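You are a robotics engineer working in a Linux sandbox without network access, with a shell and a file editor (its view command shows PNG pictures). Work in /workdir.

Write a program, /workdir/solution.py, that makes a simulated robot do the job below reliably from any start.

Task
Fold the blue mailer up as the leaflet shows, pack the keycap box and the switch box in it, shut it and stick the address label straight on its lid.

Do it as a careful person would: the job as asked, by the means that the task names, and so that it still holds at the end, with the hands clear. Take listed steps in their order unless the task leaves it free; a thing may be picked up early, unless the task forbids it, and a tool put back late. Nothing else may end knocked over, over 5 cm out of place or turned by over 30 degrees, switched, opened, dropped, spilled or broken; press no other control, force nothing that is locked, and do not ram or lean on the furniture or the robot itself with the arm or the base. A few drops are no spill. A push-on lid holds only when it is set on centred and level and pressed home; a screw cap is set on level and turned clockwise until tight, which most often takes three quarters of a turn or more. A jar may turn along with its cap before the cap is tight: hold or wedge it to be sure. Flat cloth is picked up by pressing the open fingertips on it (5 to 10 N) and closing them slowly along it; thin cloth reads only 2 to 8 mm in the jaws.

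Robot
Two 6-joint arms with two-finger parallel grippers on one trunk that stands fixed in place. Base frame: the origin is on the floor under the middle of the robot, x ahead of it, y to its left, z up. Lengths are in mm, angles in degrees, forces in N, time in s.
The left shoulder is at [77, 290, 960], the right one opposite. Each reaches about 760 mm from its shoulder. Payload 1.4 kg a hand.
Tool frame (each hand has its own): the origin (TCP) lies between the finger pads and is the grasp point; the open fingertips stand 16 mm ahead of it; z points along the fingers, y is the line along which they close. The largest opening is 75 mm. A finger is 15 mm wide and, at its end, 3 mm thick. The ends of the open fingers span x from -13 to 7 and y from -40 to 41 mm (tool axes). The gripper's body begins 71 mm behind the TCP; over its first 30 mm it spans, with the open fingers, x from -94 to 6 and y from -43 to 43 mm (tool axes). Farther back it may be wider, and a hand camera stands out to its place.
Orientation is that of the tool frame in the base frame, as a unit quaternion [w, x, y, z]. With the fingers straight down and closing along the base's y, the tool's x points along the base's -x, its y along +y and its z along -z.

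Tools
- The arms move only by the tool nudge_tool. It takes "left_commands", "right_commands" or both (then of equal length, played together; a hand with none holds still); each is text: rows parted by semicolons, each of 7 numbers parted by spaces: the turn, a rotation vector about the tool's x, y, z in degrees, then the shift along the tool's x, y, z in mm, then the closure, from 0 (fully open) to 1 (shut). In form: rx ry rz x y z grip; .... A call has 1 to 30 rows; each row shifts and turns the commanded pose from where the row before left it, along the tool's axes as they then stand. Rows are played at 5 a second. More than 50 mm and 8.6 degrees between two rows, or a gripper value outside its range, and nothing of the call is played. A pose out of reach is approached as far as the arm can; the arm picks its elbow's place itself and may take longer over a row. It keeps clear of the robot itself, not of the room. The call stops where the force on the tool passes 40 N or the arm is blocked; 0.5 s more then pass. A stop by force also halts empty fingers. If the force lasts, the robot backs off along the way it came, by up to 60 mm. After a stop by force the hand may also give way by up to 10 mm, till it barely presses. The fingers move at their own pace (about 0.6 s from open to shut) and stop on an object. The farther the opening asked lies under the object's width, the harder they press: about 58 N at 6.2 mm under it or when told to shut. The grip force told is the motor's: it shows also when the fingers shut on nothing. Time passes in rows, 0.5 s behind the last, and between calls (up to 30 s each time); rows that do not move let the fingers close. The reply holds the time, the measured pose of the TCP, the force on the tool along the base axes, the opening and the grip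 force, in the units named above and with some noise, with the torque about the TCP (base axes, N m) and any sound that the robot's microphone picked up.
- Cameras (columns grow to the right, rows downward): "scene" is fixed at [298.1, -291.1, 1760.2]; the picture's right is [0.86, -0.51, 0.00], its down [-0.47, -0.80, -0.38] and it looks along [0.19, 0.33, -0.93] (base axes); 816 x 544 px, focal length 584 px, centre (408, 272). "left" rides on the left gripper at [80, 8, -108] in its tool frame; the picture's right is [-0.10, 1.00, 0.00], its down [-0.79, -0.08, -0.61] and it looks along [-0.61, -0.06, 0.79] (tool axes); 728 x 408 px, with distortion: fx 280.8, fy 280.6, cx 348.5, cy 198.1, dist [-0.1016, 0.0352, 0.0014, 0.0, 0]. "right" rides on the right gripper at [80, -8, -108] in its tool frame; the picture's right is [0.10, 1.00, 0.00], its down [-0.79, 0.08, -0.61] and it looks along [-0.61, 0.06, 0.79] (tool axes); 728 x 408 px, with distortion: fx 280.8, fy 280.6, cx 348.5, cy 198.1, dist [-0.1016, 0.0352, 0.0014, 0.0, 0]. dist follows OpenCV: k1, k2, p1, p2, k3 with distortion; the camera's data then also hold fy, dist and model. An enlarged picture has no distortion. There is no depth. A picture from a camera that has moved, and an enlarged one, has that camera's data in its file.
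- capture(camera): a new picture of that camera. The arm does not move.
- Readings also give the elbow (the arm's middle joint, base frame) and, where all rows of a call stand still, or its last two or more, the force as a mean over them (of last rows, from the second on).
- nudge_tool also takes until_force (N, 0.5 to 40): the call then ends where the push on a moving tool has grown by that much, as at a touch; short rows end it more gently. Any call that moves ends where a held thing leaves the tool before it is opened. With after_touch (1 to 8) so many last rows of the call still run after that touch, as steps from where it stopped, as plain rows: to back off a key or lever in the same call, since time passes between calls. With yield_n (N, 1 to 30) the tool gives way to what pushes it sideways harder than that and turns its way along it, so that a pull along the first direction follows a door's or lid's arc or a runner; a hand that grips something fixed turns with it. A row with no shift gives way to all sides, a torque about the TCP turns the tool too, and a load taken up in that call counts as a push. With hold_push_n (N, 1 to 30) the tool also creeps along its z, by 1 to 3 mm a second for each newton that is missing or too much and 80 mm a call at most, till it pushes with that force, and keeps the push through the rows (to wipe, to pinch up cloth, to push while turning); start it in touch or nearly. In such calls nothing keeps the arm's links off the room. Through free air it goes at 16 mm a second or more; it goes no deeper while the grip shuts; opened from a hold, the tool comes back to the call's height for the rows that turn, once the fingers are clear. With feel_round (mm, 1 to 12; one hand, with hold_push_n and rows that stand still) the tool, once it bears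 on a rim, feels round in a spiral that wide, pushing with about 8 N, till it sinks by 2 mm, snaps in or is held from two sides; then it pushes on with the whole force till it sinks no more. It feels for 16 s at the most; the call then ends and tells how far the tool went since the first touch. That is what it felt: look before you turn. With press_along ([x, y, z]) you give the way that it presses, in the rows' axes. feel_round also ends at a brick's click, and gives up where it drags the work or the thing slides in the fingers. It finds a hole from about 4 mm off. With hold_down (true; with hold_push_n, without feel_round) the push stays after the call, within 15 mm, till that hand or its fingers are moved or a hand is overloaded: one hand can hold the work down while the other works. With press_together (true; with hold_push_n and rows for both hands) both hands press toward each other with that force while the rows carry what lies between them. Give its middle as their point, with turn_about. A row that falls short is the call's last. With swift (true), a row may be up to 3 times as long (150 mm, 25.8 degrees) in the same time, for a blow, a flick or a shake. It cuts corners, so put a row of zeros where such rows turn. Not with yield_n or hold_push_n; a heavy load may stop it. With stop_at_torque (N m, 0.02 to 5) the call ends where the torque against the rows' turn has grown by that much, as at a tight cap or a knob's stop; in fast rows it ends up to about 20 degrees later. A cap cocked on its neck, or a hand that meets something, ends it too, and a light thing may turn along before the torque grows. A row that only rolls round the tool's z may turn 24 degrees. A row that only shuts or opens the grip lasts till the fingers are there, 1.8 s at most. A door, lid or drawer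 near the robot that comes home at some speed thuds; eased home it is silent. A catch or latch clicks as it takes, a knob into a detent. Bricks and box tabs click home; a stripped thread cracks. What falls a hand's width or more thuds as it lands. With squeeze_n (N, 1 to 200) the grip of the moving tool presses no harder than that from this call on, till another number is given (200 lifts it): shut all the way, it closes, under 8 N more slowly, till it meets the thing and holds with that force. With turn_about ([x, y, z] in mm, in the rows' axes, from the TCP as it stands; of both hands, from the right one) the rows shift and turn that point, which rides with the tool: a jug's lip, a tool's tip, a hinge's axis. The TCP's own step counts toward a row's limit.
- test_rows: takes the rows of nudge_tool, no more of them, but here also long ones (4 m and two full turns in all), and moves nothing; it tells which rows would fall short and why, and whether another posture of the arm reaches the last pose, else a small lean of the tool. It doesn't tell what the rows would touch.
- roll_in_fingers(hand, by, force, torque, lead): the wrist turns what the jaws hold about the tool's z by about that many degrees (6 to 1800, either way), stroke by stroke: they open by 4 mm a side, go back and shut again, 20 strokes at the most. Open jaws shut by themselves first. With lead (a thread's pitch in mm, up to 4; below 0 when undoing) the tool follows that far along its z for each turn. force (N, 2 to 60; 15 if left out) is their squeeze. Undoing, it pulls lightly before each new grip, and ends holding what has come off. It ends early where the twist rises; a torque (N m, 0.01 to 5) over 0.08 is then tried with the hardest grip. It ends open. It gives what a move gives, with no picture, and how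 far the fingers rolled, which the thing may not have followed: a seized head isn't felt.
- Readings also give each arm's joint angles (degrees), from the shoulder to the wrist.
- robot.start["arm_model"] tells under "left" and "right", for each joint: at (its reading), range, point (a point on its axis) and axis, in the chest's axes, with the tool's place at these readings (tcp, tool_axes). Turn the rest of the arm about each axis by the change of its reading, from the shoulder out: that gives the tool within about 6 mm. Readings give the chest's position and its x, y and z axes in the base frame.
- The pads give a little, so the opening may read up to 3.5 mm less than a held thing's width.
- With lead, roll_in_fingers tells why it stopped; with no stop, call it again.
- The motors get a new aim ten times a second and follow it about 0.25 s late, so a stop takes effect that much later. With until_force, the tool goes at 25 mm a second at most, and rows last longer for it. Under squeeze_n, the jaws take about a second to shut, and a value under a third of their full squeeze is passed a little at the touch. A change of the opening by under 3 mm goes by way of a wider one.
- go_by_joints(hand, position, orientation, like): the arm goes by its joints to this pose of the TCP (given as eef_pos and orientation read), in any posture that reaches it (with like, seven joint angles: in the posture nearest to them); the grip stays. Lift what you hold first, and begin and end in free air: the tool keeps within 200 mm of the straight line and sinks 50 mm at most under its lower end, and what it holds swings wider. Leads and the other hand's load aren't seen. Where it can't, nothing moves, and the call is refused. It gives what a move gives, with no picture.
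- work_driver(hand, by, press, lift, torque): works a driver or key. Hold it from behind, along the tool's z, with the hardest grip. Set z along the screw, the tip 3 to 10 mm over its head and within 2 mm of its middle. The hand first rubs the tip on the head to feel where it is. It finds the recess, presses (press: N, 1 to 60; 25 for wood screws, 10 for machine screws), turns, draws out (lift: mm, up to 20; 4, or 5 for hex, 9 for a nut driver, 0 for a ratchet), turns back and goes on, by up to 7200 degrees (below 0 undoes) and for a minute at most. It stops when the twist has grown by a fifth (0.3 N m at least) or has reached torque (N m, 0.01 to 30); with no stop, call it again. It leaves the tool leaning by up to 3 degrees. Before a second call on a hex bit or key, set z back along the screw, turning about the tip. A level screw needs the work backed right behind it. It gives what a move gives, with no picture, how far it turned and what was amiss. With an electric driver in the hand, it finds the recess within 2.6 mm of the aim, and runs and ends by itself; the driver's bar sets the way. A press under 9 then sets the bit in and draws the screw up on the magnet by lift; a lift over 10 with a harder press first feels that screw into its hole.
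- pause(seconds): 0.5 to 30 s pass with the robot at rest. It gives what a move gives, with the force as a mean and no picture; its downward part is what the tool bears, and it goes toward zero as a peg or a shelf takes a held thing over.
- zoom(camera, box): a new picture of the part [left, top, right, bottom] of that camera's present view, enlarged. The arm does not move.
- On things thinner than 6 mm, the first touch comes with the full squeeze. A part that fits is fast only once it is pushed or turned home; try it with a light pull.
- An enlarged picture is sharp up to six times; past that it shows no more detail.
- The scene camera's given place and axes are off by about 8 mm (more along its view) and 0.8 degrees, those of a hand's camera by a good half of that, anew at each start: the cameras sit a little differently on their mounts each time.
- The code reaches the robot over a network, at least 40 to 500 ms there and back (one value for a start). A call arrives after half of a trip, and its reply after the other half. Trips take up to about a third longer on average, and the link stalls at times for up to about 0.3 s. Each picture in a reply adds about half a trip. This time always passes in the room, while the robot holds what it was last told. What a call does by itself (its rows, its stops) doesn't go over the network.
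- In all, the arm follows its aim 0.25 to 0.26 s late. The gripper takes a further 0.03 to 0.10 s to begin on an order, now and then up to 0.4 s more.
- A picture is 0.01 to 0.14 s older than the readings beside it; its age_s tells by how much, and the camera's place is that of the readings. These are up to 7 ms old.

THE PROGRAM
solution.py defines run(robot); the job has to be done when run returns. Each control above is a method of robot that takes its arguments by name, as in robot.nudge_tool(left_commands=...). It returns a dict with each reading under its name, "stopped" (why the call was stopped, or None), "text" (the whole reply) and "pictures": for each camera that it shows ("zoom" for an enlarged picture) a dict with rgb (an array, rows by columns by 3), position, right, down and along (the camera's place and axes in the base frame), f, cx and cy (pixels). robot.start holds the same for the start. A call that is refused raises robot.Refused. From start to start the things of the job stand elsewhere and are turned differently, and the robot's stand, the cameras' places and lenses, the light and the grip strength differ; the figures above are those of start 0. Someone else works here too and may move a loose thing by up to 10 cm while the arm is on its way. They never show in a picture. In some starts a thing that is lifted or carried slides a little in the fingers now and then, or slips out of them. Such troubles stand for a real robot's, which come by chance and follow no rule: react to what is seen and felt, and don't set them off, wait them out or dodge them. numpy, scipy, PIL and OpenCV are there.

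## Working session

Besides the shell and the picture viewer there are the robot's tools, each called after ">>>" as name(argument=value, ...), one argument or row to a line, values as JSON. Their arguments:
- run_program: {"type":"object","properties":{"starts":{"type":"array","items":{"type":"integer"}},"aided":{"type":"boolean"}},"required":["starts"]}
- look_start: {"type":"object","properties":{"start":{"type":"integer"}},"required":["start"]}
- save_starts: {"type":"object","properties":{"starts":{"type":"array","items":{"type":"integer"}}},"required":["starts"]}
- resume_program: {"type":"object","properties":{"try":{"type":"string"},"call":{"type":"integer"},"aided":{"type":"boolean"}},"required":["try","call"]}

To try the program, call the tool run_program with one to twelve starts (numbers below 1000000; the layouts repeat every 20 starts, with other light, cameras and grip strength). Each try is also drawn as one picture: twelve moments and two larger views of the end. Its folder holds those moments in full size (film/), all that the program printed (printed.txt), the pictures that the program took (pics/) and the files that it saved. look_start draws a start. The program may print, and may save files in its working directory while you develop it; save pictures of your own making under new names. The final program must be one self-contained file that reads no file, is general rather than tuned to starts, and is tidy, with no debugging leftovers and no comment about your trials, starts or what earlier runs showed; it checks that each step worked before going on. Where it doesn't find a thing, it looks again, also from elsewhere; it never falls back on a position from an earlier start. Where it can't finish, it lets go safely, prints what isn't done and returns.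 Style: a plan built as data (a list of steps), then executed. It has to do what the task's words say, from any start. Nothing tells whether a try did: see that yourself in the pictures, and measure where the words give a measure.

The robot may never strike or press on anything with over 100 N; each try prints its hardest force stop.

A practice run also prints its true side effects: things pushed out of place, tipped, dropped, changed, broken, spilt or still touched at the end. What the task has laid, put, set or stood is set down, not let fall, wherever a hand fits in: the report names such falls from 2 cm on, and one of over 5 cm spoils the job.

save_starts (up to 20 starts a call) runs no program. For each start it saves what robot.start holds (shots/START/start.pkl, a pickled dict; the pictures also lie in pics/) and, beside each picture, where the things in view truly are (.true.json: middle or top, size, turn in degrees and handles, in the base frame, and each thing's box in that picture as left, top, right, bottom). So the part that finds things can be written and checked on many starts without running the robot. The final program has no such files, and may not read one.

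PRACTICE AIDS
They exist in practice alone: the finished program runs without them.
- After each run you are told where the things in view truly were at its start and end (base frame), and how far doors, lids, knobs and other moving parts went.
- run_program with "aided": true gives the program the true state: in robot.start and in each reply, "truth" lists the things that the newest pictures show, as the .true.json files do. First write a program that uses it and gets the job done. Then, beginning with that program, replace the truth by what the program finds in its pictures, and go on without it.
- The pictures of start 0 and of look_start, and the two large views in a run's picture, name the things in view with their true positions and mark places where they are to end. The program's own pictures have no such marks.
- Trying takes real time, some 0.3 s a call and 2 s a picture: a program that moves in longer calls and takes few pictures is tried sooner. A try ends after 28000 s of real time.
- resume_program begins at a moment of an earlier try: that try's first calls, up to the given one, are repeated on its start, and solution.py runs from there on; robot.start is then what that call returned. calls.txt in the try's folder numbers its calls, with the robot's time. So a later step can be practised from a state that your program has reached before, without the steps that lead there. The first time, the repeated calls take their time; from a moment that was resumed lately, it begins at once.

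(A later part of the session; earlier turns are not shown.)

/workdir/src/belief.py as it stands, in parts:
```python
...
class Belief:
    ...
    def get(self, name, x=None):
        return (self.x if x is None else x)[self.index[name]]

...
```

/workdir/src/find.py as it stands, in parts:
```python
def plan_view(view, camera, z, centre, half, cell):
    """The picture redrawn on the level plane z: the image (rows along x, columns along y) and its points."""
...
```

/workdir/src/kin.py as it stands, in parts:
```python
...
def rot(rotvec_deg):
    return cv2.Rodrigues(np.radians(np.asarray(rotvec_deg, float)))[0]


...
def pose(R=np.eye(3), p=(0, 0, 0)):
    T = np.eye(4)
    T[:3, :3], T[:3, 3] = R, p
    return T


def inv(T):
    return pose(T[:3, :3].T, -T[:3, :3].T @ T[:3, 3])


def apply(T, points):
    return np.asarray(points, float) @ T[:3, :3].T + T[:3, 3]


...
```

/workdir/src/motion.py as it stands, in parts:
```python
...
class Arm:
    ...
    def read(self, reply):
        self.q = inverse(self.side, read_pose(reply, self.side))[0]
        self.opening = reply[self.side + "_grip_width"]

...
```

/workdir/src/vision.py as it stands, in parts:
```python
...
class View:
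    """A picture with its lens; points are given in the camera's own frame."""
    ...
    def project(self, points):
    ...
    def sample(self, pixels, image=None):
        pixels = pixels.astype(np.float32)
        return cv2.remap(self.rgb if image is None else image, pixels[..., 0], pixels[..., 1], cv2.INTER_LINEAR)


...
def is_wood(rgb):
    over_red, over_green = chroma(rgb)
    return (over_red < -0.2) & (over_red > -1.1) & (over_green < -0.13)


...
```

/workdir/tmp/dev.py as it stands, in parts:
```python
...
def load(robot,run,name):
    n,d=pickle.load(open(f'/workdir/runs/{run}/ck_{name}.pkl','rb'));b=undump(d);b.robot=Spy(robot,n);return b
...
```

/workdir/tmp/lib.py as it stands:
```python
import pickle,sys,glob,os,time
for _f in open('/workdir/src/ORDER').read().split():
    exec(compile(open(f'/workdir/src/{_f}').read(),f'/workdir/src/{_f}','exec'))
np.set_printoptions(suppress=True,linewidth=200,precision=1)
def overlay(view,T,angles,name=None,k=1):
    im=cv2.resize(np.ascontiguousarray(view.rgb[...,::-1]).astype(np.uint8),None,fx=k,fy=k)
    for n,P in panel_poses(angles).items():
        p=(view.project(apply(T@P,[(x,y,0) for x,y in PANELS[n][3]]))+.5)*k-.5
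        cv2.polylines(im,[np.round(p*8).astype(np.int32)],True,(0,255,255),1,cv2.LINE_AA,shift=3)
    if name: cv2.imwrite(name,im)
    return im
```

View /workdir/tmp/b.png

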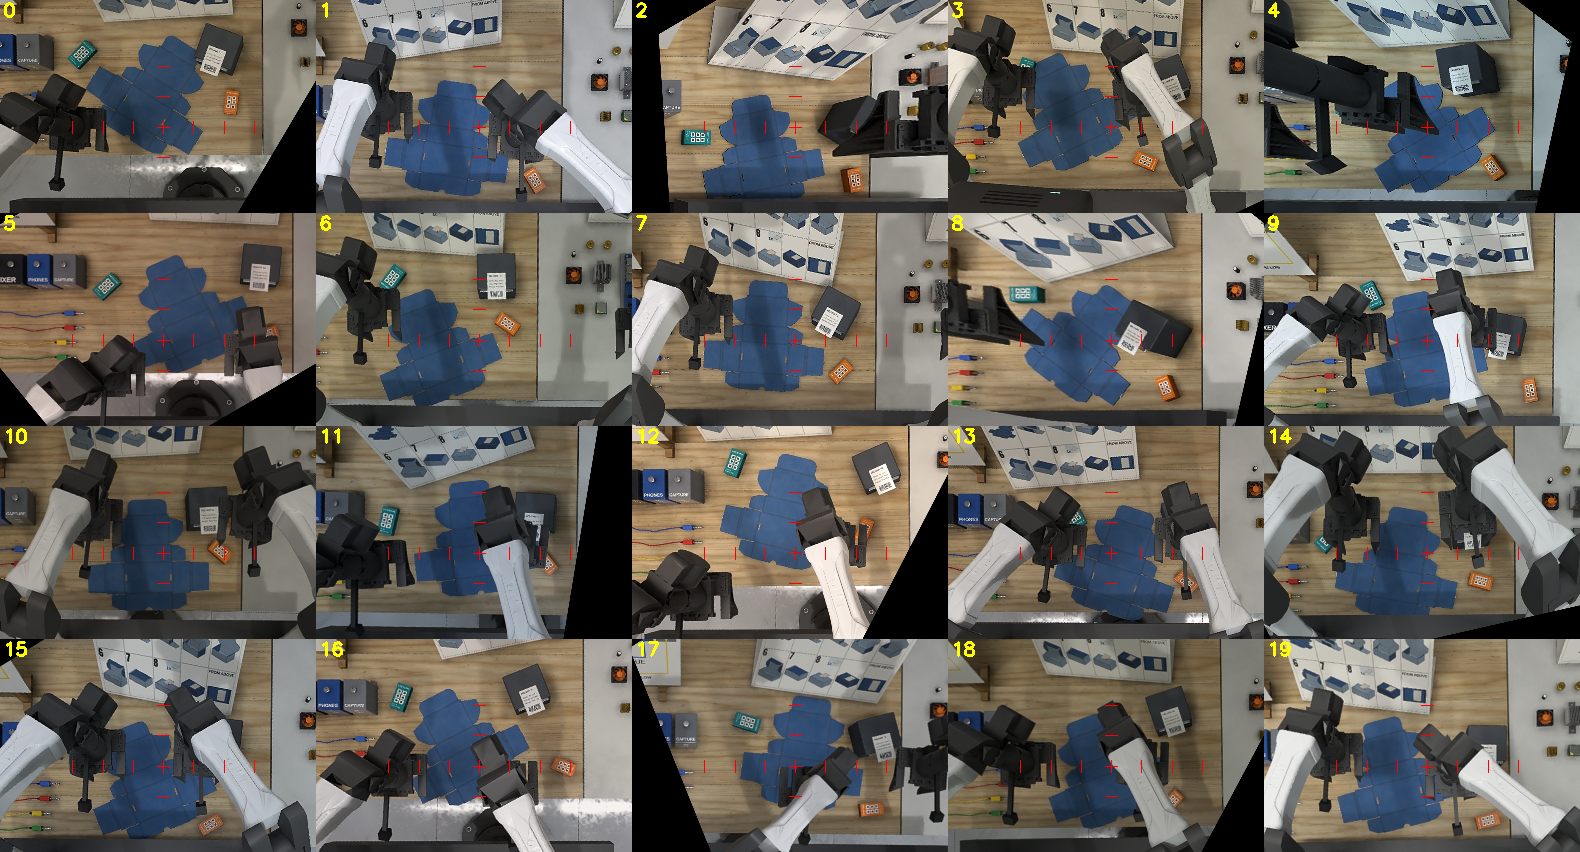

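```bash
cd /workdir && cat > tmp/t.py <<'E'
exec(open('/workdir/tmp/lib.py').read());import json
for s in range(20):
    st=pickle.load(open(f'/workdir/shots/{s}/start.pkl','rb'));v=View(st['pictures']['scene'])
    T={t['name']:t for t in json.load(open(f'/workdir/shots/{s}/pics/000_scene.true.json'))['things']}
    o=[]
    for n,uv in(('keycap box',1),('switch box',1),('address label',1),('label feeder',0),('blue mailer',0)):
        if n not in T: o.append('-');continue
        t=T[n];F=pose(rot((0,0,t['yaw'])),t['centre']);P=apply(F,np.array([(x,y,.5) for x in np.linspace(-.6,.6,15) for y in np.linspace(-.6,.6,15)])*t['size'])
        c=v.sample(v.project(apply(inv(v.told),P))[None])[0]
        k={'keycap box':c[:,1]-c[:,0],'switch box':c[:,0]-c[:,2],'address label':c.sum(1)}.get(n)
        c=np.median(c if k is None else c[np.argsort(-k)[:25]],0);o.append(c.astype(int))
    im,P=plan_view(v,v.told,740,(450,20),(150,300),5);w=im[is_wood(im)]
    print(s,v.told[:3,3].astype(int),int(v.focal[0]),*o,np.median(w,0).astype(int))
E
python3 tmp/t.py; sed -n 5,20p tmp/lib.py
```

```text
0 [ 298 -291 1760] 583 [ 38 103 101] [173  92  36] [205 200 187] - [39 58 79] [133 112  81]
1 [ 129   47 1788] 601 [150 156 163] [194 111  56] [237 239 246] - [ 51  79 115] [146 130 104]
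2 [ 250  777 1386] 634 [ 28 121 125] [178  99  35] [39 37 34] [38 36 33] [ 48  70 100] [163 139 104]
3 [ -63 -190 1994] 747 [ 50 116 110] [184  92  23] [204 199 186] - [48 70 93] [144 119  84]
4 [ 205 -716 1393] 666 [48 55 59] [166 100  22] [199 219 225] - [ 45  77 117] [124 119  94]
5 [ 340 -225 1738] 636 [26 90 90] [134  72  51] [184 171 165] - [45 61 87] [139 110  80]
6 [  87  -98 1785] 632 [ 35 107 106] [176  96  34] [212 215 208] - [42 65 90] [137 121  88]
7 [  90  -64 1783] 619 [26 26 25] [192  99  34] [241 238 232] - [ 52  77 106] [147 124  92]
8 [  108 -1054  1510] 747 [ 56 130 133] [203 108  35] [217 214 212] [53 56 58] [ 50  74 108] [159 137 104]
9 [ 109 -468 2060] 659 [ 29 113 119] [193 118  61] [211 217 217] [54 57 61] [ 56  87 129] [149 134 104]
10 [ 156   72 1724] 545 [22 22 21] [148  77  25] [164 161 152] [45 46 46] [33 50 69] [110  92  66]
11 [ 363 -320 1720] 624 [ 18  93 102] [159 101  65] [164 173 178] [45 50 52] [38 63 97] [111 100  79]
12 [ 349 -287 1702] 578 [ 44 119 115] [175  87  30] [255 253 243] [128 105  85] [ 68  93 127] [170 141 103]
13 [ 221 -131 1749] 529 [34 89 89] [186 110  59] [199 195 192] [59 57 56] [47 69 98] [143 122  92]
14 [  27  -43 1692] 734 [ 28 104 107] [177  94  29] [177 181 177] [52 55 51] [39 61 88] [130 114  85]
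15 [ 146 -123 1702] 489 [34 39 40] [139  83  52] [193 199 207] - [ 45  71 106] [134 120  96]
16 [ 321 -216 1786] 452 [ 31  99 102] [181 107  62] [206 202 198] - [47 67 88] [133 112  85]
17 [ 172  360 1995] 747 [34 91 96] [177 101  48] [168 168 167] [69 67 58] [47 67 97] [129 113  88]
18 [ 222 -272 1689] 561 [17 18 16] [148  82  40] [148 148 141] - [37 58 81] [102  88  64]
19 [ 139    0 1780] 491 [144 146 147] [167 100  58] [223 224 222] - [ 53  80 114] [152 134 102]
def overlay(view,T,angles,name=None,k=1):
    im=cv2.resize(np.ascontiguousarray(view.rgb[...,::-1]).astype(np.uint8),None,fx=k,fy=k)
    for n,P in panel_poses(angles).items():
        p=(view.project(apply(T@P,[(x,y,0) for x,y in PANELS[n][3]]))+.5)*k-.5
        cv2.polylines(im,[np.round(p*8).astype(np.int32)],True,(0,255,255),1,cv2.LINE_AA,shift=3)
    if name: cv2.imwrite(name,im)
    return im
```

```bash
cd /workdir && for r in 042 043 044; do echo == $r; cut -c1-150 runs/${r}_start10/log.txt | grep -v '!' | head -22; done; grep -h '!' runs/04[2-4]*/log.txt | cut -c1-260 | head -4
```

```text
== 042
cmp 84 t 147.2 pre [320.   91.6 -89.2] [316.0, 91.0, 742.0] -89.0 0 
hpeek 89 t 155.6 (0, 60.4, 32.6, 0.2) w 0.2 [320.0, 91.0, 742.0] -89.0 0 tuck=6
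cmp 92 t 160.3 0 [324.   93.2 -88.9] [318.0, 91.0, 742.0] -89.0 0 tuck=5/6
== 043
cmp 84 t 147.5 pre [319.9  91.6 -89.2] [316.0, 91.0, 742.0] -89.0 0 
hpeek 89 t 156.3 (0, 60.3, 34.7, 0.1) w 0.1 [320.0, 90.0, 742.0] -89.0 0 tuck=5
cmp 92 t 160.8 0 [324.5  92.1 -89.1] [318.0, 90.0, 742.0] -89.0 0 tuck=4/5
hpeek 97 t 169.6 (1, 68.2, 49.6, 16.4) w 16.4 [325.0, 88.0, 741.0] -89.0 0 tuck=16
cmp 100 t 174.4 1 [329.8  90.5 -89.2] [324.0, 88.0, 742.0] -89.0 0 tuck=60/16
hpeek 105 t 182.4 (2, 62.1, 46.4, 46.1) w 46.1 [321.0, 85.0, 742.0] -89.0 0 RW=1 tuck=56
cmp 108 t 187.3 2 [326.   87.  -88.7] [320.0, 84.0, 742.0] -89.0 0 tuck=28/28
hpeek 113 t 195.6 (3, 60.7, 42.2, 37.1) w 37.1 [322.0, 82.0, 742.0] -89.0 0 RW=1 tuck=78
cmp 116 t 200.2 3 [323.8  83.9 -88.3] [318.0, 81.0, 742.0] -88.0 0 tuck=45/41
hpeek 121 t 209.2 (4, 50.5, 10.6, 2.8) w 2.8 [325.0, 81.0, 742.0] -89.0 0 LW=1 RW=1 tuck=139
hpeek 123 t 212.5  w 2.8 [325.0, 81.0, 742.0] -89.0 0 LW=1 RW=1 tuck=139
cmp 126 t 218.1 done [331.   83.4 -88.3] [325.0, 81.0, 742.0] -89.0 0 tuck=86/81
CHECKPOINT t call 126 t 218.1
cmp 131 t 228.4 dragged [343.8  90.4 -89.5] [339.0, 89.0, 742.0] -89.0 0 tuck=85/nan
CHECKPOINT d2 call 131 t 228.4
cmp 133 t 231.0 pre [343.8  90.5 -89.5] [339.0, 89.0, 742.0] -89.0 0 tuck=85/nan
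hpeek 138 t 239.3 (0, 63.8, 41.3, 15.8) w 15.8 [337.0, 88.0, 742.0] -89.0 0 front=8
cmp 141 t 243.4 0 [345.8  91.9 -89.7] [342.0, 91.0, 742.0] -90.0 0 front=58/8 tuck=85/nan
hpeek 146 t 251.8 (1, 67.5, 40.9, 15.2) w 15.2 [344.0, 90.0, 742.0] -89.0 0 front=15
cmp 149 t 255.8 1 [345.3  86.9 -87.2] [346.0, 92.0, 742.0] -90.0 0 front=45/14 tuck=85/nan
hpeek 154 t 264.3 (2, 62.5, 50.3, 50.3) w 50.3 [350.0, 91.0, 741.0] -90.0 0 front=48
cmp 157 t 268.6 2 [351.7  89.1 -88.7] [350.0, 91.0, 742.0] -90.0 0 front=33/21 tuck=85/nan
== 044
   ! 95 nudge_tool ['stopped in row 6 (left hand): the arm was blocked (hand on something outside); the commanded pose is now the measured one']
   ! 184 nudge_tool ['right hand out of reach, approached as far as the arm can: row 9 (row 9: the arm would meet the other arm; short by 27.0 mm and 5.0 degrees)', 'the left forearm leant on something, up to 12 N', 'stopped in row 9 (left hand): the arm was b
```

```bash
cd /workdir && cut -c1-150 runs/043_start10/log.txt | sed -n 23,34p; for r in 036 037 038 039 040 041; do echo == $r; cut -c1-130 runs/${r}_start*/log.txt | grep -v -e 'cmp' -e aim | head -14; done
```

```text
hpeek 162 t 276.6 (3, 60.3, 51.2, 51.1) w 51.1 [355.0, 90.0, 741.0] -90.0 0 front=58
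cmp 165 t 280.6 3 [358.5  92.3 -90.1] [354.0, 91.0, 742.0] -90.0 0 front=29/29 tuck=85/nan
hpeek 170 t 288.3 (4, 56.6, 43.8, 43.5) w 43.5 [357.0, 89.0, 741.0] -90.0 0 front=77
cmp 173 t 292.3 4 [362.6  92.1 -90.5] [358.0, 90.0, 742.0] -90.0 0 front=40/40 tuck=85/nan
hpeek 178 t 300.6 (5, 58.8, 21.1, 2.4) w 2.4 [354.0, 88.0, 741.0] -91.0 0 front=128
hpeek 180 t 309.0  w 3.1 [354.0, 88.0, 741.0] -91.0 0 front=128
cmp 183 t 313.6 done [358.1  90.5 -91.4] [354.0, 88.0, 742.0] -91.0 0 front=78/75 tuck=85/nan
CHECKPOINT f call 183 t 313.6
== 036
peek 129 t 205.6 nipped [349.0, 57.0, 741.0] -92.0 0 back=41 front=1
peek 131 t 209.0 15 [346.0, 56.0, 741.0] -92.0 0 back=41 front=2
peek 133 t 211.8 30 [338.0, 55.0, 741.0] -91.0 0 back=40 front=2
peek 135 t 214.1 38 [338.0, 55.0, 741.0] -91.0 0 back=40 front=2
peek 138 t 221.8 free [342.0, 55.0, 741.0] -91.0 0 back=40 front=2
CHECKPOINT n1 call 138 t 221.8
peek 142 t 227.8 nipped [343.0, 55.0, 741.0] -92.0 0 back=39
peek 144 t 230.6 15 [339.0, 54.0, 741.0] -92.0 0 back=39 front=2
peek 146 t 233.4 30 [333.0, 53.0, 741.0] -92.0 0 back=39 front=2
peek 148 t 235.6 38 [333.0, 53.0, 741.0] -92.0 0 back=39 front=2
peek 151 t 243.3 free [338.0, 52.0, 741.0] -92.0 0 back=39 front=2
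peek 155 t 249.3 nipped [341.0, 52.0, 742.0] -92.0 0 back=38
peek 157 t 252.7 15 [338.0, 51.0, 741.0] -91.0 0 back=38 front=2
peek 159 t 255.5 30 [338.0, 51.0, 741.0] -91.0 0 back=38 front=2
== 037
hpeek 128 t 204.1 down w 74.6 [350.0, 57.0, 741.0] -92.0 0 back=41 front=1
CHECKPOINT d call 128 t 204.1
hpeek 130 t 206.3 -3 w 66.5 [348.0, 57.0, 741.0] -92.0 0 back=40 front=1
hpeek 132 t 208.1 0 w 63.2 [349.0, 57.0, 741.0] -92.0 0 back=40 front=4
hpeek 134 t 210.1 4 w 63.0 [349.0, 57.0, 741.0] -92.0 0 back=40 front=8
hpeek 136 t 212.2 9 w 58.8 [348.0, 57.0, 741.0] -92.0 0 back=40
hpeek 138 t 214.4 15 w 58.9 [349.0, 57.0, 741.0] -92.0 0 back=40
hpeek 140 t 217.8 25 w 55.7 [348.0, 57.0, 741.0] -92.0 0 back=40
hpeek 142 t 220.9 35 w 55.6 [348.0, 57.0, 741.0] -92.0 0 back=40
== 038
hpeek 130 t 207.0 0 w 63.5 [347.0, 57.0, 741.0] -92.0 0 back=40 front=3
hpeek 132 t 209.4 0 w 63.9 [347.0, 57.0, 741.0] -92.0 0 back=40 front=3
hpeek 134 t 213.6 0 w 63.9 [348.0, 57.0, 741.0] -92.0 0 back=40 front=3
hpeek 136 t 217.9 free w 74.9 [348.0, 57.0, 741.0] -92.0 0 back=40 front=3
hpeek 138 t 220.5 down w 74.6 [348.0, 57.0, 741.0] -92.0 0 back=40 front=3
hpeek 140 t 223.5 1 w 58.8 [349.0, 57.0, 741.0] -92.0 0 back=40 front=6
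hpeek 142 t 225.9 1 w 58.8 [349.0, 57.0, 741.0] -92.0 0 back=40 front=6
hpeek 144 t 230.4 1 w 58.7 [350.0, 57.0, 741.0] -92.0 0 back=40 front=6
hpeek 146 t 234.6 free w 75.0 [350.0, 57.0, 741.0] -92.0 0 back=40 front=6
hpeek 148 t 237.2 down w 74.9 [350.0, 57.0, 741.0] -92.0 0 back=40 front=6
hpeek 150 t 239.7 2 w 60.9 [348.0, 57.0, 741.0] -92.0 0 back=40 front=12
hpeek 152 t 242.1 2 w 60.9 [348.0, 57.0, 741.0] -92.0 0 back=40 front=12
hpeek 154 t 246.5 2 w 60.9 [348.0, 57.0, 741.0] -92.0 0 back=40 front=12
hpeek 156 t 250.7 free w 74.8 [348.0, 57.0, 741.0] -92.0 0 back=40 front=12
== 039
hpeek 130 t 206.4 nip w 65.4 [349.0, 57.0, 741.0] -92.0 0 back=41 front=1
hpeek 132 t 209.4 0 w 57.1 [351.0, 56.0, 741.0] -92.0 0 back=40 front=12
hpeek 134 t 213.6 0 w 55.9 [351.0, 56.0, 741.0] -92.0 0 back=40 front=12
hpeek 136 t 218.3 free w 74.9 [351.0, 56.0, 741.0] -92.0 0 back=40 front=12
hpeek 138 t 220.8 down w 74.6 [351.0, 56.0, 741.0] -92.0 0 back=40 front=12
hpeek 140 t 222.9 nip w 63.1 [349.0, 56.0, 741.0] -92.0 0 back=40 front=12
hpeek 142 t 225.3 1 w 57.2 [351.0, 56.0, 741.0] -92.0 0 back=40 front=52
hpeek 144 t 229.7 1 w 57.1 [351.0, 56.0, 741.0] -92.0 0 back=40 front=52
hpeek 146 t 234.0 free w 74.9 [351.0, 56.0, 741.0] -92.0 0 back=40 front=26
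CHECKPOINT n call 146 t 234.0
== 040
hpeek 149 t 238.6 nip w 63.0 [349.0, 56.0, 741.0] -92.0 0 back=40 front=26
hpeek 151 t 241.0 0 w 50.1 [359.0, 53.0, 741.0] -93.0 0 back=39 front=59
hpeek 154 t 248.5 free w 74.8 [359.0, 53.0, 741.0] -93.0 0 back=39 front=31
hpeek 157 t 253.5 nip w 54.3 [357.0, 53.0, 741.0] -93.0 0 back=39 front=33 LO=1
hpeek 159 t 256.0 1 w 43.0 [361.0, 53.0, 741.0] -93.0 0 back=39 front=76
hpeek 162 t 263.6 free w 75.2 [361.0, 53.0, 741.0] -92.0 0 back=39 front=41
hpeek 165 t 268.0 nip w 55.6 [358.0, 52.0, 741.0] -92.0 0 back=39 front=43
hpeek 167 t 270.9 2 w 33.3 [358.0, 52.0, 741.0] -92.0 0 back=39 front=97
hpeek 170 t 278.4 free w 74.8 [358.0, 52.0, 741.0] -92.0 0 back=39 front=54
CHECKPOINT sl call 170 t 278.4
   ! 171 nudge_tool ['stopped in row 3 (left hand): the force on the tool passed its limit at 40 N (the readings are from after th
== 041
CHECKPOINT dr call 82 t 143.1
   ! 85 nudge_tool ["left hand out of reach, approached as far as the arm can: row 6 (row 6: the arm would meet the robot's body; 
```

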